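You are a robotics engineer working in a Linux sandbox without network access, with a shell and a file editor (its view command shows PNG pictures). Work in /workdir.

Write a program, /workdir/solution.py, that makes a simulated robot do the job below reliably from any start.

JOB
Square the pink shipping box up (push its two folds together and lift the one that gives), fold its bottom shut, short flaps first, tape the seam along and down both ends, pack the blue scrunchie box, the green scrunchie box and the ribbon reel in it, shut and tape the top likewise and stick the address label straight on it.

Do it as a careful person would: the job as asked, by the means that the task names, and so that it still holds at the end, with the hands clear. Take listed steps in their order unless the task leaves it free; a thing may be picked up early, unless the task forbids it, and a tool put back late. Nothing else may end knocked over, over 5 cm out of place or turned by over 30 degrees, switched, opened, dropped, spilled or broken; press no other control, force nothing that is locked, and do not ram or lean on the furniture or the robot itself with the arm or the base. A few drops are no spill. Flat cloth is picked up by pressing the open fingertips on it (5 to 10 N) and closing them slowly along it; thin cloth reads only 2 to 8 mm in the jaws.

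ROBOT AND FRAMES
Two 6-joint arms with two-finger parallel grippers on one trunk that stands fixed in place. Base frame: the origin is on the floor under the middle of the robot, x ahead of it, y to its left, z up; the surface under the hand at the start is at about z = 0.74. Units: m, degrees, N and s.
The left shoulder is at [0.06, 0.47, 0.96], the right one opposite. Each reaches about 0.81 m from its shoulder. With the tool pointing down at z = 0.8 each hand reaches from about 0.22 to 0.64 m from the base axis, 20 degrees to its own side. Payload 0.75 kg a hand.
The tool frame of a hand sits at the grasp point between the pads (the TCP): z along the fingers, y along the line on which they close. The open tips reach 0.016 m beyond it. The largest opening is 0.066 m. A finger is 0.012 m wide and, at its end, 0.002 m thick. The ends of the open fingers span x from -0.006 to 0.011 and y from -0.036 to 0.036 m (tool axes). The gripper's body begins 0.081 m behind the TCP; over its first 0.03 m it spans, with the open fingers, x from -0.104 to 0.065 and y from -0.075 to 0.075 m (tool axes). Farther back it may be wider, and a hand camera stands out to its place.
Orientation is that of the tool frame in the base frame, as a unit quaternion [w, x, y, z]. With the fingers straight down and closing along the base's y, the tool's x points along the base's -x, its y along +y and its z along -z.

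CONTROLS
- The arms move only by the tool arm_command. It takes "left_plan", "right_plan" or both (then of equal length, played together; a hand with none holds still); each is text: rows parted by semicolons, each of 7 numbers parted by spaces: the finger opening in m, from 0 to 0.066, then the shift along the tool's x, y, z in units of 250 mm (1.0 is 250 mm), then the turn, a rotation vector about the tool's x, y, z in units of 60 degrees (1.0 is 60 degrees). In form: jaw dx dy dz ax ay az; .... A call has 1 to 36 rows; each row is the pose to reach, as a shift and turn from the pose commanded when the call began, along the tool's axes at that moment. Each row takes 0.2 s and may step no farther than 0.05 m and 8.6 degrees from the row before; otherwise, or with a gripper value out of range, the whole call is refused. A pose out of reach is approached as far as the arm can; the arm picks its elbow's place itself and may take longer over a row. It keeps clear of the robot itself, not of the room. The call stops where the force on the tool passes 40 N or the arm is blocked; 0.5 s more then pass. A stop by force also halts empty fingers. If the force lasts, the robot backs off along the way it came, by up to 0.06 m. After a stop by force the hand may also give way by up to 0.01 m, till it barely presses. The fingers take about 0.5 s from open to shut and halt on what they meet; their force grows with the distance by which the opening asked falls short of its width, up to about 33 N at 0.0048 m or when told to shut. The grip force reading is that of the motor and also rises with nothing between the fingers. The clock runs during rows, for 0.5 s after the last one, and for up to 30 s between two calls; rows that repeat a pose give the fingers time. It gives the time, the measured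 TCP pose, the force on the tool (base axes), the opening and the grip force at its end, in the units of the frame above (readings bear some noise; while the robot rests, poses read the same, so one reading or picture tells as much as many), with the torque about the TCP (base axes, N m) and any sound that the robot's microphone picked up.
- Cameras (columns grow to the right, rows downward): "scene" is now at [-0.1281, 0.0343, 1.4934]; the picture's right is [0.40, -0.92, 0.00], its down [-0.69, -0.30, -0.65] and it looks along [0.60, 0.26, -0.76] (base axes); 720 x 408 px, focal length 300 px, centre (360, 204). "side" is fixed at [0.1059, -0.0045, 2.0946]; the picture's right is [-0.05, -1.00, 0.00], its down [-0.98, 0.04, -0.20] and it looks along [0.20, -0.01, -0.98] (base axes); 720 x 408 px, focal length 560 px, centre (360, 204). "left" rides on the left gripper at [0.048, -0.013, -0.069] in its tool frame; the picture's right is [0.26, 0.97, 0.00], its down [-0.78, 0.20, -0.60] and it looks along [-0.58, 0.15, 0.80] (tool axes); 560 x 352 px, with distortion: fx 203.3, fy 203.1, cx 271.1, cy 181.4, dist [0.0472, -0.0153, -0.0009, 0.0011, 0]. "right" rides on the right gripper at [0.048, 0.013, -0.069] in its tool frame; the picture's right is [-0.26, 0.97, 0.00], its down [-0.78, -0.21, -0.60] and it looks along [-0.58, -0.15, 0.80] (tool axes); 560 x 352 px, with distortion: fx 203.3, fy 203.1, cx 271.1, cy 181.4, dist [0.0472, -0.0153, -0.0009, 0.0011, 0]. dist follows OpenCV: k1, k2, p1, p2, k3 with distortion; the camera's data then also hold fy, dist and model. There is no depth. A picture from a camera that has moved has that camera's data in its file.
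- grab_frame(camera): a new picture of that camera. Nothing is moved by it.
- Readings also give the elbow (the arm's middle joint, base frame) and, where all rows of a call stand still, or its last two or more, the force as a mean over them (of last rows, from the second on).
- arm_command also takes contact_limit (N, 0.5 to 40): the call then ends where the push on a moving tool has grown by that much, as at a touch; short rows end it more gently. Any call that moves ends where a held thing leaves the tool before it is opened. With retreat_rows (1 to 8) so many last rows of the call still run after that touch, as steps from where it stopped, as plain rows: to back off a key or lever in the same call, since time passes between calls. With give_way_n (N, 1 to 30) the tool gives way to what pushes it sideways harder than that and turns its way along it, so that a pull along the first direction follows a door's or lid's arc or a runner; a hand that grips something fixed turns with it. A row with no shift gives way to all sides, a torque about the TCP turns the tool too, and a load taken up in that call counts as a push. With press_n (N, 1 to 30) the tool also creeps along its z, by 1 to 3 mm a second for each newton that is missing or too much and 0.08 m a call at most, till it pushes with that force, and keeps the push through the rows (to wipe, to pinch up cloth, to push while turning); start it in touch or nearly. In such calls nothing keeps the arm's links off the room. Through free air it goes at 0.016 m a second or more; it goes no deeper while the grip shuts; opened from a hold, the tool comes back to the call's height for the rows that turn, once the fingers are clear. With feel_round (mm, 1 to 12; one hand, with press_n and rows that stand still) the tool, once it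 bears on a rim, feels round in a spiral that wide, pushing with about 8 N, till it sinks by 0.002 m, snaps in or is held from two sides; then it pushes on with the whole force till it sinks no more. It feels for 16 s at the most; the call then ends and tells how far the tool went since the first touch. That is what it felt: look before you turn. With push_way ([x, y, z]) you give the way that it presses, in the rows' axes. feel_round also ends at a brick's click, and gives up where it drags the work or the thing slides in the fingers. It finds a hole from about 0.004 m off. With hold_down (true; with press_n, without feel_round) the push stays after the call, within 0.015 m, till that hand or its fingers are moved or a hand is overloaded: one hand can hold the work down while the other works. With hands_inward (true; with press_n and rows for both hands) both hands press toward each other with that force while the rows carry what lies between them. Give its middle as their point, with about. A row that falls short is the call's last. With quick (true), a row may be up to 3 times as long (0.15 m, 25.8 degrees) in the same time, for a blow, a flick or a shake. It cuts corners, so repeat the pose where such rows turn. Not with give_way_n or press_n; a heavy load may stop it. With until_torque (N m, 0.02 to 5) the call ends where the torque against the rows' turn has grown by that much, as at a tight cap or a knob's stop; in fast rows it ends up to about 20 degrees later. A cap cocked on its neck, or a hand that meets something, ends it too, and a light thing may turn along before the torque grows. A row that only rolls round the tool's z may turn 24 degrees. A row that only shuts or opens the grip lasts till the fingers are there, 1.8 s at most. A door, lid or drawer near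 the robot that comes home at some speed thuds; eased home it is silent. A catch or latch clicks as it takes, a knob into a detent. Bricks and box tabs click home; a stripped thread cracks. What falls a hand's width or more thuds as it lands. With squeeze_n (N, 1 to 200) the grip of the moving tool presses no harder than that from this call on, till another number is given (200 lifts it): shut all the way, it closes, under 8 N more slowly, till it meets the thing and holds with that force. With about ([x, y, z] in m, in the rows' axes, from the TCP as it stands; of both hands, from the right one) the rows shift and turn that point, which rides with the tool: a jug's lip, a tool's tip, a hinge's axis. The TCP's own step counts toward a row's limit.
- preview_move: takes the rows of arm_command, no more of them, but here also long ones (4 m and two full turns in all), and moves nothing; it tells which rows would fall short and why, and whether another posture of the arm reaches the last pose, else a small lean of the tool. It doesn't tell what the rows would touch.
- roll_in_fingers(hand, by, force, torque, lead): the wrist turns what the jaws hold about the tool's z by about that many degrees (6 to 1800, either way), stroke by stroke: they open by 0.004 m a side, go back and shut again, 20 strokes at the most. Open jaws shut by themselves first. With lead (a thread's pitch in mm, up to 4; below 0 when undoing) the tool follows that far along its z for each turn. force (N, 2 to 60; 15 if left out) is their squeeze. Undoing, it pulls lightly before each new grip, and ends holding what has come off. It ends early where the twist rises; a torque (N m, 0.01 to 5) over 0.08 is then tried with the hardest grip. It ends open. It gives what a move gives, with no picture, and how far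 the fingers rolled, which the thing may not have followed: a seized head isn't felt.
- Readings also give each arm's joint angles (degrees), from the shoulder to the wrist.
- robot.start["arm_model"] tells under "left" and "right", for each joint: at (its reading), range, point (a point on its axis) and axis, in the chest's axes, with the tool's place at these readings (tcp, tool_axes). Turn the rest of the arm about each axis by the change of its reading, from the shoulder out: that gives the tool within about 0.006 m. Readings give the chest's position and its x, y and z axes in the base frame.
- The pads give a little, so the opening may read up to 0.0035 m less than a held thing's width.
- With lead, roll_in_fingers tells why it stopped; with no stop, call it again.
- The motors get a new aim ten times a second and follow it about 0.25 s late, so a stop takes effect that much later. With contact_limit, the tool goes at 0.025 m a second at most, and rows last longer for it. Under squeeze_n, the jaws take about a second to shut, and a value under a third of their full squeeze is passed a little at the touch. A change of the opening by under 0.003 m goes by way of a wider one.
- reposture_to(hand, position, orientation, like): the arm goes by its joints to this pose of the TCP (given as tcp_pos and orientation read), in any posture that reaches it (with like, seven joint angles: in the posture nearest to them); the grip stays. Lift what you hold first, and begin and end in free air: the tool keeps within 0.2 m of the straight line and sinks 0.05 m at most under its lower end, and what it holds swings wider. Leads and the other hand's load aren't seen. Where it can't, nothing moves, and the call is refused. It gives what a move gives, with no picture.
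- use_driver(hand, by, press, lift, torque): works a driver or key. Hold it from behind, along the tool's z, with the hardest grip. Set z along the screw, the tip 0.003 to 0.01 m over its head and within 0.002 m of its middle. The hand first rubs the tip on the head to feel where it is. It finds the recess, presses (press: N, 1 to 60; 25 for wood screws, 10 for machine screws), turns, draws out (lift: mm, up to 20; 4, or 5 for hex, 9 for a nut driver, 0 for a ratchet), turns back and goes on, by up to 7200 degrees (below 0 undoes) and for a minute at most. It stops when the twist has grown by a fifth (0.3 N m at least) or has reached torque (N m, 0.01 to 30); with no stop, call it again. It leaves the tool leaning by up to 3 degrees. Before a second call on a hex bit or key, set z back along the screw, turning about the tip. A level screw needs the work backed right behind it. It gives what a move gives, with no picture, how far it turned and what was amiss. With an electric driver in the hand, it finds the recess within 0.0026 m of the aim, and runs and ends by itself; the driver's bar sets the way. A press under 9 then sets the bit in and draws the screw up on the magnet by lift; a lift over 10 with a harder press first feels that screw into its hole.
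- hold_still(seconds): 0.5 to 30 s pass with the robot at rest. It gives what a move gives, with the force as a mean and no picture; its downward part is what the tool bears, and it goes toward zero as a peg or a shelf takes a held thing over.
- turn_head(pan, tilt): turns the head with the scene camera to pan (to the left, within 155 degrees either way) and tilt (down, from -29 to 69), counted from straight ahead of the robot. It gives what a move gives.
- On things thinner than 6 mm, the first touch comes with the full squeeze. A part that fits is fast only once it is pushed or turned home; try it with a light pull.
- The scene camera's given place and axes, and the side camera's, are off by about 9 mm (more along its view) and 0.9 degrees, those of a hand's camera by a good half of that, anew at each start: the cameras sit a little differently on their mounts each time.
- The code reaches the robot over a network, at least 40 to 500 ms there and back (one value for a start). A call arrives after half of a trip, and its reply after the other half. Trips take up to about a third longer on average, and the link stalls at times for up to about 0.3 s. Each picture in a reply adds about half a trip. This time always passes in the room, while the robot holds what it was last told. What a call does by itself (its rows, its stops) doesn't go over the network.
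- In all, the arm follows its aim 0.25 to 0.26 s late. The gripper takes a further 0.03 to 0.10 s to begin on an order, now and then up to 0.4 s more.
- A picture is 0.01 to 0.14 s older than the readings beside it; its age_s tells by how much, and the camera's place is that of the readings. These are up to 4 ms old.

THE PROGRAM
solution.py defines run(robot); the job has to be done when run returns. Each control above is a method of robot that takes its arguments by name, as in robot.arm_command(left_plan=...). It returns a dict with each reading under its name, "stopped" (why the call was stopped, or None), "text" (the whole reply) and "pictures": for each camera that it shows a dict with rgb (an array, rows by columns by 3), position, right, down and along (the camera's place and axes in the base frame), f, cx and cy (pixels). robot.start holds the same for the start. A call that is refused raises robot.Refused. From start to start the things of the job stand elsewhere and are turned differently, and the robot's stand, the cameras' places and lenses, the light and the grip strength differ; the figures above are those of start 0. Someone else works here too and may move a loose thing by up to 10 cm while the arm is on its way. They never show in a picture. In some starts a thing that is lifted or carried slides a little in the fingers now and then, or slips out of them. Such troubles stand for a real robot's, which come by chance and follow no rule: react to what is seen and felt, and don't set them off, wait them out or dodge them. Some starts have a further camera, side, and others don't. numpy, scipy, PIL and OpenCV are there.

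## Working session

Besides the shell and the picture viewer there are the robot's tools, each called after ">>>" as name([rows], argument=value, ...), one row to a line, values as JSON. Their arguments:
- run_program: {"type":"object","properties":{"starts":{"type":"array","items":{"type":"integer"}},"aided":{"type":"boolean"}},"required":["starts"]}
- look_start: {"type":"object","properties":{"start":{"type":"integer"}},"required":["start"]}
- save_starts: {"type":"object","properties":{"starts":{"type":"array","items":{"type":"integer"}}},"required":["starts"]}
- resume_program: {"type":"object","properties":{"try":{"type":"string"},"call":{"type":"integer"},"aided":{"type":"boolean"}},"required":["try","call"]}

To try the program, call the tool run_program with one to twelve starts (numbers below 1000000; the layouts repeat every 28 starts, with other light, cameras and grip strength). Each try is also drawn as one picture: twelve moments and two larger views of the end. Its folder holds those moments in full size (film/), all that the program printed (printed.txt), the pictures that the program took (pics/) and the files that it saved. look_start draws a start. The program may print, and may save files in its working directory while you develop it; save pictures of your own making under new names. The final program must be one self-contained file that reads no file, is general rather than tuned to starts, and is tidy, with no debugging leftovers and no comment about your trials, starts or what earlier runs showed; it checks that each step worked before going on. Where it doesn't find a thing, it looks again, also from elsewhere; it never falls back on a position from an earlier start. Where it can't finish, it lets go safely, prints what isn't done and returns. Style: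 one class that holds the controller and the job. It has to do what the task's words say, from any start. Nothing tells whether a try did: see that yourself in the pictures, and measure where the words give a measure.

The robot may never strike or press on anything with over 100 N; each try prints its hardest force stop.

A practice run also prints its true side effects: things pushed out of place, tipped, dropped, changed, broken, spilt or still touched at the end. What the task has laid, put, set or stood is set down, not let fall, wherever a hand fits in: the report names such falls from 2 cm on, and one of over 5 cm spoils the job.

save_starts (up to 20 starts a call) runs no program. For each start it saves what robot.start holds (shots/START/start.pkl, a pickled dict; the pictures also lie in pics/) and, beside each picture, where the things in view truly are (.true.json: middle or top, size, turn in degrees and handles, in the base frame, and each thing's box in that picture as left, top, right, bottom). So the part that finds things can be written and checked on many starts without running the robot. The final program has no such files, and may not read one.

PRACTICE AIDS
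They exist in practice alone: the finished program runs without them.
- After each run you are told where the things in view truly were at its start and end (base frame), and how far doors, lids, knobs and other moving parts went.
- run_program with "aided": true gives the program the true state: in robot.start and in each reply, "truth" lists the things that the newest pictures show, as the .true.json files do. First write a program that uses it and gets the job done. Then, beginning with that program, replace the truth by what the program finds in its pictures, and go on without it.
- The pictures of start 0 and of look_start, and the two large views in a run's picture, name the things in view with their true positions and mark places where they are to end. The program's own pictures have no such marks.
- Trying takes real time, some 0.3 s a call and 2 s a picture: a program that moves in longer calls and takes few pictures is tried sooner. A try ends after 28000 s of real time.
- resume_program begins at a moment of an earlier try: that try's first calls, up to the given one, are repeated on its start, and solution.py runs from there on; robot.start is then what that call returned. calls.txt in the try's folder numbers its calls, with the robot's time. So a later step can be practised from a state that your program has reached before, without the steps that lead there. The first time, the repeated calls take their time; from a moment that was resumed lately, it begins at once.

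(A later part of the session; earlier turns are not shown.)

```bash
cd /workdir; cat dev/p3_look.py dev/p4_items.py
```

```text
    # ------------------------------------------------------------------ looking

    def look(self, camera):
        picture = self.robot.grab_frame(camera=camera)["pictures"][camera]
        view = View(camera, picture, None if camera == "scene" else self.read_joints(camera))
        view.correct(self.error[camera])
        if camera not in self.grey:
            self.grey[camera] = np.median(view.table_grey(), axis=0)
        view.grey = self.grey[camera]
        return view

    def put_on_map(self, name, place):
        self.things[name], self.walls[name] = place, footprint(name, place)
        for x, y, yaw, length, width, _ in self.walls[name] if name in (*ITEMS, "flat box") else ():
            corners = brick(x, y, yaw, length, width, 0)
            self.leaflet = max(self.leaflet, corners[corners[:, 1] < -0.02, 0].max(initial=0) + 0.005)

    def find(self, name, view):
        """Searches a view for a thing, and notes its place."""
        layers, region, yaws, least, parts = THINGS[name]
        guess, score = view.search(layers, region, yaws)
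        if score >= least:
            reaches = (4, 3, 2) if view.name == "scene" else (12, 6, 3, 2)
            self.put_on_map(name, fit([(view, *part) for part in parts], guess, (0.008, 0.008, 6), reaches)[0])
        return score >= least

    def confirm(self, name, view):
        """Measures a thing from near by, where it was last seen or wherever the view shows it."""
        for attempt in range(2):
            place, doubt, agree = fit([(view, *part) for part in THINGS[name][4]], self.things[name], (0.01, 0.01, 6), (16, 8, 4, 2))
            if agree.mean() > 0.25 and doubt[:2].max() < 0.002 and (name == "reel" or doubt[2] < 2):
                self.put_on_map(name, place)
                return True
            if attempt or not self.find(name, view):
                return False

    def survey(self, *names):
        """Finds things with the scene camera; for what that misses, the hands' cameras look from above."""
        view = self.look("scene")
        missing = [name for name in names if not self.find(name, view)]
        if missing:
            self.park(*HANDS)
            view = self.look("scene")
            missing = [name for name in missing if not self.find(name, view)]
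        for hand, x, y in (("left", 0.28, 0.2), ("left", 0.42, 0.1), ("right", 0.28, -0.15), ("right", 0.42, -0.4)):
            if missing:
                self.travel(**{hand: self.posture(hand, vec(x, y, 1.04), tool(-UP, x=vec(-1, 0, 0)))})
                near = self.look(hand)
                missing = [name for name in missing if not self.find(name, near)]
                self.park(hand)
        if missing:
            raise Failed("cannot find the " + " and the ".join(missing))
        return view

    def viewpoints(self, hand, target, count):
        """Postures, as unlike each other as may be, from which the hand's camera sees the flat box."""
        options = []
        for tilt, way, far, roll in product((8, 25, 42, 55), range(0, 360, 30), (0.24, 0.32, 0.4), range(0, 360, 30)):
            along = sin(tilt) * heading(way) - cos(tilt) * UP
            R = tool(along, x=heading(roll)) @ ry(10)
            p = target - far * along - R @ vec(0.048, 0, -0.069)
            q = inverse(hand, p, R)
            if (q is not None and 0.86 < p[2] < 1.12 and abs(q[3]) < 95 and 20 < q[4] < 112 and abs(q[5]) < 150
                    and 28 < q[2] < 130 and p[0] > 0.24 and MIRROR[hand] * p[1] < 0.12 and self.room(hand, p, R) > 0.06):
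                options.append(q)
        options = np.array(options)
        chosen = [options[np.argmin(options[:, 5])]]
        while len(chosen) < count:
            apart = np.linalg.norm((options[:, None] - chosen) * (2, 2, 1.5, 1, 1.3, 0.7), axis=2).min(1)
            chosen.append(options[np.argmax(apart)])
        return sorted(chosen, key=lambda q: q[5])

    def calibrate(self):
        """Works out how far the joints and cameras are off, from pictures of the flat box and the fingertips."""
        views = [self.look("scene")]
        before = self.things["flat box"]
        for hand in HANDS:
            for q in self.viewpoints(hand, vec(*before[:2], TABLE), 7):
                self.travel(**{hand: q})
                views.append(self.look(hand))
            self.park(hand)
            own = [view for view in views if view.name == hand]
            self.grey[hand] = np.median(np.vstack([view.table_grey() for view in own]), axis=0)
            for view in own:
                view.grey = self.grey[hand]
        self.survey("flat box")
        if np.abs((self.things["flat box"] - before) / (0.003, 0.003, 0.8)).max() > 1:
            raise Failed("the flat box was moved while the cameras measured it")
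        part = {"left": slice(3, 15), "right": slice(15, 27), "scene": slice(27, 33)}

        def cameras(x):
            for view in views:
                view.correct(x[part[view.name]])

        def tips(view):
            return lambda x: fingertips(*forward(view.name, view.joints + x[part[view.name]][:6]))

        terms = [(view, *THINGS["flat box"][4][0]) for view in views] + [(view, dark, tips(view)) for view in views[1:]]
        arm = (1.2, 0.7, 0.7, 3, 1.3, 1.3, 4, 4, 9, 0.5, 0.5, 0.5)
        x, _, agree = fit(terms, (*before, *np.zeros(30)), (0.012, 0.012, 1.5, *arm, *arm, 6, 6, 10, 0.6, 0.6, 0.6),
                          (36, 28, 20, 12, 6, 3, 2), cameras)
        if min(np.median(agree[1:8]), np.median(agree[8:15])) < 0.35:
            raise Failed("the cameras' pictures of the flat box do not agree")
        self.error = {camera: x[numbers] for camera, numbers in part.items()}
        for hand in HANDS:
            self.joints[hand] = self.joints[hand] + self.error[hand][:6] - self.offset[hand]
            self.offset[hand] = self.error[hand][:6]

    def take_stock(self):
        """Maps the table and all that lies on it."""
        view = self.survey(*THINGS)
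        self.edges = view.table_edges()
        self.walls["dresser"] = [(0.76, self.edges[1] + 0.43, 0, 0.8, 0.8, 0.865), (0.84, self.edges[1] + 0.46, 0, 0.8, 0.8, 1.33)]

    def measure_box(self, views, shape, guess, spread):
        """Fits the opened box, given by its place and further numbers; searches round the guess if it is not there."""
        best = None
        for shift in sorted(product((0, -1, 1), repeat=3), key=lambda s: np.abs(s).sum()):
            start = vec(*guess)
            start[:3] += np.multiply(shift, (0.06, 0.06, 22))
            x, _, agree = fit([(view, pink, shape) for view in views], start, spread, (12, 8, 5, 3, 2))
            if best is None or agree.mean() > best[1]:
                best = x, agree.mean()
            if best[1] > 0.6:
                break
        if best[1] < 0.3:
            raise Failed("the box does not look as it should")
        return best[0]

    # ------------------------------------------------------------------ the things to pack

    def item_grip(self, name, place, side, lean):
        """Pose of a hand that holds an item across and leans over toward the bearing side."""
        m = heading(side)
        R = tool(-cos(lean) * UP - sin(lean) * m, x=m)
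        tip = vec(*place[:2], 0.753) if name == "reel" else vec(*place[:2], 0.76) - 0.023 * min(lean / 30, 1) * m
        return tip - R @ TIP, R

    def item_grips(self, hand, name, place, leans):
        """The sides and leans with which a hand can take an item at a place, each after its room, best first."""
        found = []
        for side, lean in product(range(0, 360, 30) if name == "reel" else (place[2], place[2] + 180), leans):
            p, R = self.item_grip(name, place, side, lean)
            room = self.fits(hand, [(p, R), (p + 0.06 * UP, R)], jaw=OPEN, ignore=(name, "table"), stretch=0.585)
            if room > 0.004:
                found.append((min(room, 0.02) - 2e-5 * abs(self.posture(hand, p, R)[5]) - 1e-4 * abs(lean - 30), side, lean))
        return sorted(found, reverse=True)

    def in_the_way(self, name, place):
        """Whether an item lies where the box is worked on, or where the left hand cannot take it for packing."""
        corners = brick(*footprint(name, place)[0][:5], 0)
        return np.any((corners[:, 1] < 0.05) & (corners[:, 0] < 0.54)) or not self.item_grips("left", name, place, [30])

    def free_spots(self, name, low):
        """Free places for an item on the table to the left of y = low, those that leave most room for others first."""
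        near, left = self.edges
        spots = []
        for x, y, yaw in product(np.arange(near + 0.03, 0.5, 0.015), np.arange(low + 0.028, left - 0.025, 0.015),
                                 [0] if name == "reel" else (0, 90, 45, 135)):
            _, _, _, length, width, _ = footprint(name, vec(x, y, yaw))[0]
            rim = np.array([(u * length, v * width, 0) for u, v in product((-0.5, -0.25, 0, 0.25, 0.5), (-0.5, 0, 0.5))])
            rim = vec(x, y, 0.745) + rim @ rz(yaw).T
            gap = min(gap_to(wall, rim).min() for other, walls in self.walls.items() if other not in (name, "table") for wall in walls)
            if gap > 0.015 and rim[:, 0].min() > near + 0.004 and low < rim[:, 1].min() and rim[:, 1].max() < left - 0.008:
                spots.append((rim[:, 0].max() - 0.6 * min(rim[:, 1].min(), low + 0.07) - 0.5 * min(gap, 0.04), x, y, yaw))
        return [vec(*spot[1:]) for spot in sorted(spots)]

    def plan_removal(self, name):
        """A hand, a grip and a place out of the way for an item; the right hand only brings it nearer to the left."""
        was = self.things[name]
        settled = [other for other in ITEMS if other != name and other in self.things and not self.in_the_way(other, self.things[other])]
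        for hand, low in (("left", 0.054), ("right", -0.06)):
            for _, side, lean in self.item_grips(hand, name, was, (30, 15, 0, 44))[:3]:
                for spot in self.free_spots(name, low):
                    ends = [grip for grip in self.item_grips(hand, name, spot, [lean]) if grip[0] > 0.003]
                    if not ends or not self.item_grips("left", name, spot, [30]):
                        continue
                    self.put_on_map(name, spot)
                    harmless = not any(self.in_the_way(other, self.things[other]) for other in settled)
                    self.put_on_map(name, was)
                    if harmless:
                        return hand, side, lean, spot, ends[0][1]
        return None

    def take_item(self, hand, name, side, lean):
        """Takes an item and lifts it a little. Gives the grip's pose as it was on the table."""
        seen = self.things[name]
        p, R = self.item_grip(name, seen, side, lean)
        self.jaw[hand] = OPEN
        self.travel(**{hand: self.posture(hand, p + 0.06 * UP, R)})
        if not self.confirm(name, self.look(hand)) or np.linalg.norm(self.things[name][:2] - seen[:2]) > 0.015:
            raise Failed(f"the {name} is no longer where it was")
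        side += 0 if name == "reel" else wrap(self.things[name][2] - side, 180)
        p, R = self.item_grip(name, self.things[name], side, lean)
        self.move(hand, p + 0.03 * UP, R, speed=0.08)
        self.learn(hand)
        if not self.move(hand, p, speed=0.05) or self.short(hand)[2] > 0.005 or not self.clasp(hand, 0.03, 0.06):
            self.go(**{hand: [(None, None, OPEN)] * 2 + [(p + 0.06 * UP,)]})
            raise Failed(f"the fingers missed the {name}")
        body = brick(*footprint(name, self.things[name])[0][:5], 0.034)
        self.carried[hand] = 0.04, TIP, (body - p) @ R
        del self.things[name], self.walls[name]
        self.carry(hand, name, [(p + 0.05 * UP,)], speed=0.08)
        return p, R

    def clasp(self, hand, thinnest, thickest):
        """Shuts the fingers; true if they hold something of the right width."""
        self.grip(hand, 0)
        if not thinnest < self.width(hand) < thickest:
            self.grip(hand, 0)
        return thinnest < self.width(hand) < thickest

    def carry(self, hand, name, way, **options):
        width = self.width(hand)
        if not self.go(**{hand: way}, **options) or self.width(hand) < 0.5 * width:
            raise Failed(f"the {name} did not stay in the {hand} hand, or it met something")

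    def remove(self, name, hand, side, lean, spot, end_side):
        self.take_item(hand, name, side, lean)
        p, R = self.item_grip(name, spot, end_side, lean)
        self.travel(**{hand: self.posture(hand, p + 0.05 * UP, R)})
        self.carry(hand, name, [(p + 0.012 * UP,), (p + 0.0005 * UP,)], speed=0.05)
        self.grip(hand, OPEN)
        self.carried[hand] = None
        self.shift(hand, 0.06 * UP, speed=0.1)
        self.put_on_map(name, spot)
        if hand == "right":
            self.park(hand)

    def clear_table(self):
        """Moves the things to pack out of the way, to where the left hand can take them later."""
        for _ in range(6):
            hindering = [name for name in ITEMS if self.in_the_way(name, self.things[name])]
            plans = ((name, self.plan_removal(name)) for name in sorted(hindering, key=lambda name: (name == "reel", -self.things[name][1])))
            name, plan = next(((name, plan) for name, plan in plans if plan), (None, None))
            if not plan:
                return
            self.remove(name, *plan)
```

```bash
cd /workdir; cat dev/p4_job.py dev/dbg.py
```

```text
    # ------------------------------------------------------------------ the box

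    def frame(self):
        """The box's middle on the floor, and its long and short axes."""
        return vec(*self.box[:2], 0), heading(self.box[2]), heading(self.box[2] + 90)

    def both(self, pairs, **options):
        return self.go(left=[pair[0] for pair in pairs], right=[pair[1] for pair in pairs], **options)

    def overbend(self, begun, place):
        """With both short flaps in the jaws: turns them past square and back, and sets the box at place."""
        was = self.box.copy()

        def poses(angle, part):
            self.box = was + part * (place - was)
            c, e, _ = self.frame()
            t = heading(self.box[2] + angle)
            c[2] = 0.962
            return (c - 0.105 * e, tool(t * sin(20 - 20 * part) - UP * cos(20 - 20 * part), x=-t)), (c + 0.105 * e, tool(-UP, x=-t))

        self.both([poses(begun + k * (148 - begun), min(1, 1.5 * k)) for k in np.linspace(0, 1, 7)[1:]], turn=30)
        self.wait(2)
        self.both([poses(120, 1), poses(93, 1)], turn=30)
        self.play({h: [(self.joints[h], 0.03)] * 3 for h in HANDS})
        self.go(**{h: (self.aim(h)[0] + 0.055 * UP,) for h in HANDS})

    def on_flap(self, hinge, inward, R, angle, radius, gap=0.0):
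        """Pose of shut fingers whose tip bears on a flap folded in by angle."""
        p = hinge + radius * (cos(angle) * UP + sin(angle) * inward) + (0.005 + gap) * (sin(angle) * UP - cos(angle) * inward)
        return p - R @ TIP, R, 0.0

    def fold_short_flaps(self, rim, most):
        c, e, n = self.frame()
        c[2] = rim - 0.0035

        def poses(angle, radius=0.045, gap=0.0):
            lean = np.interp(angle, [90, 150], [25, 10])
            return [self.on_flap(c - 0.104 * d, d, tool(d * sin(lean) - UP * cos(lean), x=-n), angle, radius, gap) for d in (e, -e)]

        for hand, pose in zip(HANDS, poses(0, 0.12, 0.02)):
            self.jump(hand, *pose[:2])
        self.both([poses(0, 0.1, 0.015), poses(0, 0.045, 0.012)])
        self.both([poses(angle) for angle in np.linspace(0, most, 8)], speed=0.1)
        self.wait(10)
        self.both([poses(angle) for angle in (110, 85, 60)], speed=0.1)
        self.go(left=(self.aim("left")[0] + 0.07 * UP - 0.05 * e,), right=(self.aim("right")[0] + 0.02 * UP,))

    def fold_long_flaps(self, rim):
        def pinch(side, angle, back=0.0):
            c, e, n = self.frame()
            out = cos(angle) * UP - side * sin(angle) * n
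            R = tool(cos(20) * e - sin(20) * out, x=-out)
            return c + side * 0.075 * n - 0.085 * e + 0.048 * out - back * R[:, 2] + (rim - 0.002) * UP, R

        self.shift("left", 0.03 * UP - 0.04 * self.frame()[1])
        self.shift("right", 0.07 * UP)
        self.jump("left", pinch(1, 0, 0.07)[0] + 0.03 * UP, pinch(1, 0)[1], raised=True)
        self.go(left=[(*pinch(1, 0, 0.05), 0.03), pinch(1, 0)], speed=0.08)
        self.grip("left", 0)
        self.box = vec(0.36, -0.15, -62)
        c, e, n = self.frame()
        c[2] = rim
        level = tool(-UP, x=n)
        spot = c - 0.035 * n - level @ TIP
        beyond = spot + 0.04 * e + 0.065 * n
        slant = tool(cos(20) * e - sin(20) * UP, x=-UP)
        hold = c - 0.06 * e - slant @ TIP + 0.005 * UP
        self.go(left=[pinch(1, 0)], speed=0.06)
        self.note("moved")
        self.jump("right", spot + 0.11 * UP, level)
        self.go(right=[(spot + 0.05 * UP, level, OPEN), (spot - 0.009 * UP,)], speed=0.08)
        self.note("holding %.1f" % (1e3 * self.width("left")))
        self.go(left=[pinch(1, angle) for angle in (18, 36, 54, 72)], turn=25)
        self.note("far 72 %.1f" % (1e3 * self.width("left")))
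        self.go(right=[(spot + 0.045 * UP,), (beyond + 0.045 * UP,), (beyond + 0.02 * UP,)], speed=0.1)
        self.note("taken over")
        self.go(left=[(None, None, 0.012), (None, None, 0.012), pinch(1, 72, 0.06)], speed=0.1)
        self.go(left=[(*pinch(-1, 0, 0.07), 0.03), pinch(-1, 0, 0.05), pinch(-1, 0)], right=[(beyond - 0.001 * UP,)])
        self.grip("left", 0)
        self.note("holding %.1f" % (1e3 * self.width("left")))
        self.go(left=[pinch(-1, angle) for angle in (18, 36, 54, 74)], turn=25)
        self.note("near 74 %.1f" % (1e3 * self.width("left")))
        self.wait(4)
        self.go(left=[pinch(-1, 57), pinch(-1, 40), (None, None, 0.016), (None, None, 0.016), pinch(-1, 40, 0.06)], turn=30)
        self.note("let go")
        self.go(left=[(hold - 0.07 * e - 0.025 * n + 0.075 * UP, slant, OPEN), (hold - 0.025 * n + 0.07 * UP,)])
        self.go(left=[(hold - 0.014 * n + 0.04 * UP,), (hold + 0.012 * UP,), (hold - 0.008 * UP,)], speed=0.06)
        self.note("held")
        self.go(right=[(beyond + 0.04 * UP,), (beyond + 0.08 * UP + 0.05 * e - 0.03 * n, tool(-UP, x=n + 0.6 * e))])
        self.note("alone")

    def take_gun(self, place, yaw):
        u, v = heading(yaw), heading(yaw + 90)
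        R = tool(u * cos(55) - UP * sin(55), x=-u)
        p = place - 0.045 * u - 0.017 * v
        p[2] = 0.766
        self.gun_home = p, R
        self.gun_axes = R.T @ turned(3 * v) @ np.column_stack([u, v, UP])
        self.roller = self.gun_axes @ vec(0.183, -0.041, 0.003)
        self.jump("right", p - 0.06 * R[:, 2] + 0.1 * UP, turned(-15 * v) @ R, raised=True)
        self.move("right", p - 0.05 * R[:, 2], R, 0.05)
        self.learn("right")
        self.move("right", p, speed=0.06)
        self.grip("right", 0)
        self.carried["right"] = (0.3, self.gun_axes @ vec(0.07, 0.015, 0))
        self.go(right=[(p + 0.02 * UP,), (p + 0.12 * UP, turned(-20 * v) @ R)], speed=0.08)

    def return_gun(self):
        p, R = self.gun_home
        self.go(right=[(p + 0.02 * UP, R), (p + 0.001 * UP,)], speed=0.06)
        self.carried["right"] = None
        self.grip("right", 0.05)
        self.go(right=[(p - 0.05 * R[:, 2],), (p - 0.06 * R[:, 2] + 0.1 * UP, R @ ry(-15))])

    def gun_pose(self, along, height, lean):
        """Pose of the right hand that has the gun's roller at this place over the seam."""
        c, e, n = self.frame()
        R = np.column_stack([sin(lean) * e - cos(lean) * UP, cos(lean) * e + sin(lean) * UP, -n]) @ self.gun_axes.T
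        return c + along * e + height * UP - R @ self.roller, R

    def tape_seam(self, rim):
        c, e, n = self.frame()
        top, end = rim + 0.003, 0.1085

        def roll(*spots, speed=0.035):
            self.go(right=[self.gun_pose(along, top + height, lean) for along, height, lean in spots], speed=speed, turn=15)

        lifted = self.joints["right"]
        above = self.reach("right", *self.gun_pose(end + 0.02, top + 0.055, 8))
        aside = vec(lifted[0], *above[1:])
        self.swing("right", aside, above)
        self.shift("left", -0.01 * UP)
        roll((end + 0.021, -0.05, 7), speed=0.08)
        self.note("ready")
        self.save("e")
        roll((end - 0.01, -0.05, 7), (end - 0.01, 0.002, 7))
        self.note("up")
        roll((end - 0.006, 0.012, 8), (end - 0.003, 0.02, 9), (end - 0.004, 0.006, 14), (0.024, 0.003, 25))
        self.note("on top")
        slant = tool(0.5 * e - 0.5 * n - 0.7 * UP, x=-UP)
        spot = c - 0.02 * e + 0.056 * n + top * UP - slant @ TIP
        self.shift("left", 0.055 * UP)
        self.swing("left", self.reach("left", spot + 0.05 * UP - 0.03 * e + 0.02 * n, slant))
        self.go(left=[(spot + 0.02 * UP, slant, 0.0), (spot - 0.016 * UP,)], speed=0.05)
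        self.note("anchored")
        roll((-0.087, -0.001, 40), (-end - 0.03, -0.001, 40))
        self.note("edge")
        self.save("f")
        roll((-end - 0.025, -0.002, 50), (-end, -0.003, 50), (-end + 0.001, -0.028, 58), (-end + 0.001, -0.053, 62))
        self.note("down")
        self.save("g")
        roll((-end - 0.03, -0.05, 52), (-end - 0.04, -0.03, 35), (-end - 0.035, 0.04, 20))
        self.go(right=[self.gun_pose(0, top + 0.06, 20), self.gun_pose(0.1, top + 0.06, 10)], speed=0.08)
        self.note("away")
        self.shift("left", 0.06 * UP)
        self.swing("right", above, aside, lifted)


import pickle, time, os, builtins
_LOG=[]
def log(*a):
    if not _LOG: _LOG.append(open('log.txt','w'))
    builtins.print(*a,file=_LOG[0],flush=True)
def f3(v): return '['+' '.join('%.3f'%x for x in v)+']'
def f1(v): return '['+' '.join('%.1f'%x for x in v)+']'
def f0(v): return '['+' '.join('%.0f'%x for x in v)+']'
class Counted:
    def __init__(s,r,n=0): s._r=r; s.n=n; s.start=r.start; s.Refused=r.Refused; s.truth=r.start.get('truth'); s.known={}; s.take(s.truth,0)
    def take(s,truth,t):
        for x in truth or []:
            k=x['name']
            if k=='scrunchie box':
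                near=[n for n in s.known if n.startswith(k)]; 
                if len(near)<2 and all(np.linalg.norm(vec(*s.known[n]['centre'])-x['centre'])>0.02 for n in near): k+=str(len(near))
                else: k=min(near,key=lambda n:np.linalg.norm(vec(*s.known[n]['centre'])-x['centre']))
            s.known[k]=x|{'t':t}
    def __getattr__(s,k):
        f=getattr(s._r,k)
        def g(**kw):
            s.n+=1
            try: o=f(**kw); s.reply=o
            except s.Refused as ex: log('#%d REFUSED'%s.n,k,str(ex)[:200]); raise
            if 'truth' in o: s.truth=o['truth']; s.take(s.truth,o.get('t'))
            return o
        return g
class Dev(Packer):
    verbose=False
    def send(s,rows,options):
        ok=Packer.send(s,rows,options); s.trace(rows[0],ok); return ok
    def trace(s,hs,ok=True):
        r=s.last
        extra=[l for l in r['text'].split('\n') if not l.startswith(('t:','left_','right_','chest','head','left joints','right joints','truth','stops so far'))]
        for h in hs if s.verbose or not ok else ():
            p,R=s.aim(h); p2,R2=s.here(h)
            log('#%d t%.0f'%(s.robot.n,r['t']),h[0],f3(p),'e',f1((p2-p)*1e3),f1(turn_of(R2@R.T)),'F',f0(r[h+'_wrist_force']),'w%.1f'%(1e3*r[h+'_gripper_width']),'q',f0(s.read_joints(h)))
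        if extra: log('   #%d >>'%s.robot.n,' | '.join(extra)[:200])
    def look(s,camera):
        v=Packer.look(s,camera)
        pickle.dump(dict(name=camera,pic=s.robot.reply['pictures'][camera],joints=v.joints,error=s.error[camera].copy(),grey=v.grey,truth=s.robot.truth,known=s.robot.known,t=s.last['t'],things=dict(s.things),box=s.box,tools={h:s.here(h) for h in HANDS}),open('view_%03d_%s.pkl'%(s.robot.n,camera),'wb'))
        return v
    def snap(s,*cams):
        for c in cams: r=s.robot.grab_frame(camera=c)
    def T(s,name):
        l=[t for t in s.robot.truth or [] if t['name']==name]; return l[0] if l else None
    def info(s,tag='',cam=None):
        if cam: s.snap(cam)
        o=[]
        for t in s.robot.truth or []:
            n=t['name']
            if n=='pink shipping box': o.append('BOX %s yaw %s tilt %s'%(f3(t['centre']),t['yaw'],t['tilt']))
            elif n.startswith('pink') and 'now' in t: o.append('%s=%g'%(n.split()[3][0].upper()+n.split()[4][0],t['now']+0.0)) if abs(t['now'])>0.15 and n[-9:] not in('back wall','ight wall') else None
        log('   #%d'%s.robot.n,tag,' '.join(sorted(o,key=lambda x:(len(x)<12,x[1],x))))
    def note(s,tag):
        s.info('%s t%.0f short %s %s'%(tag,s.last['t'],f0(s.short('left')*1e3),f0(s.short('right')*1e3)))
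    def save(s,name):
        log('== checkpoint',name,'call',s.robot.n)
        pickle.dump((s.robot.n,{k:v for k,v in s.__dict__.items() if k not in('robot','last')}|{'_truth':s.robot.truth,'_known':s.robot.known}),open('ck_%s.pkl'%name,'wb'))
def begin(robot,ck=None):
    s=Dev(Counted(robot))
    if ck:
        n,d=pickle.load(open('/workdir/runs/%s/ck_%s.pkl'%ck,'rb')); s.robot.n=n; s.__dict__.update(d); s.robot.known=d['_known']|s.robot.known
    return s
```

```bash
cd /workdir/dev; for f in e5.py e7.py e10.py e23.py e24.py; do echo "#### $f"; cat $f; done
```

```text
#### e5.py
def run(robot):
    s=begin(robot,('008_start3','a')); s.verbose=False
    e=heading(-85); n=np.cross(UP,e)
    lean=lambda d,a: tool(d*sin(a)-UP*cos(a),x=-d)
    tip=vec(-0.002,0,0.016)
    L=s.aim('left')[0]+s.aim('left')[1]@tip+0.002*e; R=s.aim('right')[0]+s.aim('right')[1]@tip-0.002*e
    L[2]=TABLE+0.002; R[2]=TABLE+0.002   # touch level, as read
    def P(th,push,zl=0.002,dz=0.0,al=28,ar=0,lift=0):
        RL,RR=lean(e,al),lean(-e,ar)
        back=-0.3*max(push,0)*n
        C=R+0.15*(cos(th)-1)*e+(0.15*(sin(th)-sin(2))+0.002+dz+lift)*UP-lift**2/0.72*e
        return (L+zl*UP+push*e+back-RL@tip,RL,0),(C-push*e+back-RR@tip,RR,0)
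    def seq(ps,speed=0.05):
        return s.go(left=[p[0] for p in ps],right=[p[1] for p in ps],speed=speed)
    T=lambda h:s.here(h)[0]+s.here(h)[1]@tip
    def rep(tag):
        s.info('%s d=%.1f F %s %s short %s %s'%(tag,np.linalg.norm(T('left')-T('right'))*1e3,f0(s.last['left_wrist_force']),f0(s.last['right_wrist_force']),f0(s.short('left')*1e3),f0(s.short('right')*1e3)))
    def wall():
        w=s.T('pink shipping box left wall') or s.T('pink shipping box right wall'); return w['now']
    s.snap('side')
    seq([P(2,-0.007,0.009,0.004),P(2,-0.004,0.002),P(2,0.003,0.002),P(2,0.019,0.007,0.005)]); rep('push')
    for lift in(0.01,0.02,0.03,0.04,0.05,0.06):
        seq([P(2,0.019,0.007,0.005,lift=lift)]); rep('lift %.2f'%lift)
    if wall()<15: return
    s.save('a')
    for t in(35,50,65,70):
        seq([P(t,0.005,0.005,0.0)],0.1); rep('arc %d'%t)
    s.save('b')
    s.robot.hold_still(seconds=5); rep('held')
    for k in range(4):
        s.shift('right',0.006*(e*cos(10*k)+UP*sin(10*k)),speed=0.03); rep('out')
    s.shift('right',0.03*UP+0.02*e); rep('up')
    s.shift('right',0.03*UP+0.02*e); rep('up')
    s.robot.hold_still(seconds=5); rep('later')
    s.snap('scene','side')
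#### e7.py
N0=33
def run(robot):
    s=begin(robot,('015_start3','b')); s.robot.n=N0
    for h in HANDS:
        s.joints[h]=s.read_joints(h)+s.offset[h]
    s.sent['right']=s.command_for('right',s.joints['right'],s.way['right'])
    e=heading(-86); n=np.cross(UP,e)
    s.shift('left',0.12*UP-0.01*e,speed=0.1)
    s.jump('left',vec(0.33,0.25,1.0),tool(-UP,x=vec(-1,0,0)))
    z=unit((n*cos(60)-e*sin(60))*cos(28)-UP*sin(28)); R=tool(z,y=UP)
    g=vec(0.325,-0.125,0.813)-0.018*n+0.0*e+0.003*UP
    s.move('right',vec(0.36,-0.28,0.98),jaw=0.055)
    s.jump('right',g-0.05*z+0.1*UP,R)
    s.move('right',g-0.05*z-0.008*UP); s.snap('right'); s.move('right',g,speed=0.06); s.snap('right'); 
    s.grip('right',0); s.snap('side'); s.info('gripped')
    s.shift('right',0.10*UP); s.info('lifted'); s.snap('scene','side')
    s.save('a')
    Rd=tool(-UP*cos(60)-e*sin(60),y=n)
    p=vec(0.46,-0.10,TABLE+0.246-0.02+0.03)
    s.go(right=[(s.aim('right')[0]+0.06*UP,),(p,Rd)],turn=25); s.snap('side'); s.info('hanging')
    s.shift('right',-0.032*UP,speed=0.04); s.info('down')
    s.grip('right',0.03); s.info('open'); s.shift('right',-0.06*Rd[:,2]); s.snap('right','scene','side'); s.info('free')
    s.save('b')
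#### e10.py
def run(robot):
    s=begin(robot,('021_start3','b')); s.verbose=False
    s.snap('side')
    b=s.T('pink shipping box'); e=heading(b['yaw']); n=np.cross(UP,e); c=vec(*b['centre'])
    def wall():
        for nm in('left wall','right wall','back wall'):
            w=s.T('pink shipping box '+nm)
            if w: return w['now'] if nm!='back wall' else 180-w['now']
    t=lambda th: cos(th)*e+sin(th)*n
    m=c+0.075*t(26.8); m[2]=0.962
    def P(th,jaw=None,dz=0):
        R=tool(-UP,x=-t(th))
        return (m-0.105*e+dz*UP,tool(-UP*cos(20)+t(th)*sin(20),x=-t(th)),jaw),(m+0.105*e+dz*UP,R,jaw)
    def seq(ps,speed=0.08,**k): return s.go(left=[p[0] for p in ps],right=[p[1] for p in ps],speed=speed,**k)
    def rep(tag): s.info('%s short %s %s w %.1f %.1f'%(tag,f0(s.short('left')*1e3),f0(s.short('right')*1e3),s.width('left')*1e3,s.width('right')*1e3))
    s.shift('right',0.08*UP)
    a,b=P(27,0.03,0.055)
    s.jump('left',*a[:2]); s.jump('right',*b[:2]); seq([P(27,0.03,0.05)]); s.snap('left','right')
    seq([P(27,0.03)]); seq([P(27,0.0)]); seq([P(27,0.0)]); s.snap('side'); rep('gripped')
    s.save('a')
    now=27; m[:2]=0.40,-0.035
    for th in(90,110,130,145):
        seq([P(x) for x in np.linspace(now,th,4)[1:]],turn=30); rep('to %d'%th)
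        if th==145: s.snap('scene','side')
        now=th-50
        seq([P(x) for x in np.linspace(th,now,3)[1:]],turn=30); rep('   back')
        s.play({h:[(s.joints[h],0.04)]*3 for h in HANDS}); rep('   free')
        if th<145: s.play({h:[(s.joints[h],0.0)]*3 for h in HANDS})
    seq([P(now,None,0.06)]); s.snap('scene','side'); rep('up')
    s.save('b')
#### e23.py
def pinch(side,c,yaw,roll,gap):
    e,n=heading(yaw),heading(yaw+90)
    d=-UP*cos(roll)+n*sin(roll)
    phi=(28 if roll<90 else 40)*cos(roll)
    R=tool(side*e*cos(phi)+d*sin(phi),x=d)
    return c-side*e*(0.1055+0.0055*abs(sin(phi))+gap)-R@TIP,R,OPEN
def run(robot):
    s=begin(robot,('046_start3','h')); s.verbose=True
    s.shift('left',0.06*UP)
    p,R=s.gun_home; v=heading(11+90)
    lifted=s.reach('right',p+0.12*UP,turned(-20*v)@R,vec(0,0,0,0,-1e6,0))
    above=s.reach('right',*s.gun_pose(0.1335,0.97,8))
    s.swing('right',above,vec(lifted[0],*above[1:]),lifted)
    s.go(right=[(p+0.02*UP,R),(p+0.001*UP,)],speed=0.06)
    s.info('down','side')
    s.carried['right']=None
    s.grip('right',0.05)
    s.go(right=[(p-0.05*R[:,2],),(p-0.06*R[:,2]+0.1*UP,turned(-15*v)@R)])
    s.true_box(); s.info('back'); s.save('a')
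    c,e,n=s.frame(); c[2]=0.9145-0.065; yaw=s.box[2]
    P=lambda c,yaw,roll,gap:[pinch(k,c,yaw,roll,gap) for k in(1,-1)]
    for h,q in zip(HANDS,P(c+0.04*UP,yaw,0,0.05)): s.jump(h,*q[:2],raised=True)
    s.both([P(c,yaw,0,0.03),P(c,yaw,0,0.01)],speed=0.08); s.learn(*HANDS)
    s.both([P(c,yaw,0,-0.009)],speed=0.03); s.note('pinched'); s.save('b')
    s.both([P(c+0.03*UP,yaw,0,-0.009)],speed=0.06); s.note('lifted')
    m=vec(.36,-.12,.92)
    s.both([P(m,-80,0,-0.009)],speed=0.08); s.note('up')
    s.both([P(m,-80,r,-0.009) for r in range(10,91,10)],speed=0.08,turn=30); s.note('90'); s.snap('scene')
    s.both([P(m,-80,r,-0.009) for r in range(100,181,10)],speed=0.08,turn=30); s.note('180')
    g=vec(.335,-.06,TABLE+0.065)
    s.both([P(g+0.025*UP,-90,180,-0.009)],speed=0.08); s.note('over'); s.snap('scene')
    s.both([P(g-0.002*UP,-90,180,-0.009)],speed=0.03); s.note('down')
    s.both([P(g,-90,180,0.02),P(g+0.08*UP,-90,180,0.06)],speed=0.06); s.note('free'); s.snap('scene'); s.true_box(); log(s.box); s.save('c')
#### e24.py
def lean_to(m,lean): return tool(-UP*cos(lean)-m*sin(lean),x=m)
def run(robot):
    s=begin(robot,('047_start3','c')); s.verbose=True
    def rep(tag):
        s.snap('side'); log('  ',tag,[(t['name'][:6],t['centre'],t['yaw'],t['tilt']) for t in s.robot.truth if t['name'] in('scrunchie box','ribbon reel','pink shipping box')])
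    s.box=vec(.3495,-.0605,-91.7); c,e,n=s.frame()
    s.shift('right',vec(0,-0.06,0.05))
    s.shift('left',vec(0,0.04,0.08))
    first=True
    for at,m,lean,off,h,spot,tilt,floor in ((vec(.338,.217,0),heading(100),30,.023,.034,(.04,.034),15,.748),(vec(.426,.267,0),heading(95),30,.023,.034,(-.028,.034),-7,.748),(vec(.524,.184,0),heading(140),28,0,.027,(0,.028),4,.782)):
        R=lean_to(m,lean); tip=at-off*m+(TABLE+h-0.014)*UP; p=tip-R@TIP
        if first: s.jump('left',p+0.12*UP,R); first=False
        else: s.move('left',p+0.12*UP,R)
        s.go(left=[(p+0.04*UP,R,OPEN)]); s.learn('left'); s.snap('left')
        s.move('left',p,speed=0.06); s.grip('left',0)
        B=turned(tilt*-n); Rp=B@lean_to(-n,lean)
        B=B if (Rp[:,2]@e)*tilt>=0 else turned(tilt*n); Rp=B@lean_to(-n,lean)
        q=c+spot[0]*e+spot[1]*n+(floor+h-0.014+0.026*abs(sin(tilt))+0.003)*UP-Rp@TIP
        hi=q.copy(); hi[2]=0.97
        Rh=turned(turn_of(B)*0+15*np.cross(e,UP)*1)@Rp
        Rh=Rh if Rh[:,2]@e>Rp[:,2]@e else turned(-15*np.cross(e,UP))@Rp
        s.go(left=[(p+0.05*UP,),(vec(p[0],p[1],0.97),),(hi,Rh)],speed=0.12); s.snap('left')
        s.go(left=[(vec(q[0],q[1],0.9),Rp)],speed=0.06); s.learn('left')
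        s.go(left=[(q+0.02*UP,)],speed=0.05)
        s.go(left=[(q,)],speed=0.03); rep('down'); s.snap('scene')
        s.grip('left',0.061); rep('open')
        s.go(left=[(vec(q[0],q[1],0.9),),(hi,Rh),(hi+vec(0.02,0.15,0),)],speed=0.08); rep('out')
    s.snap('scene'); s.save('a')
```

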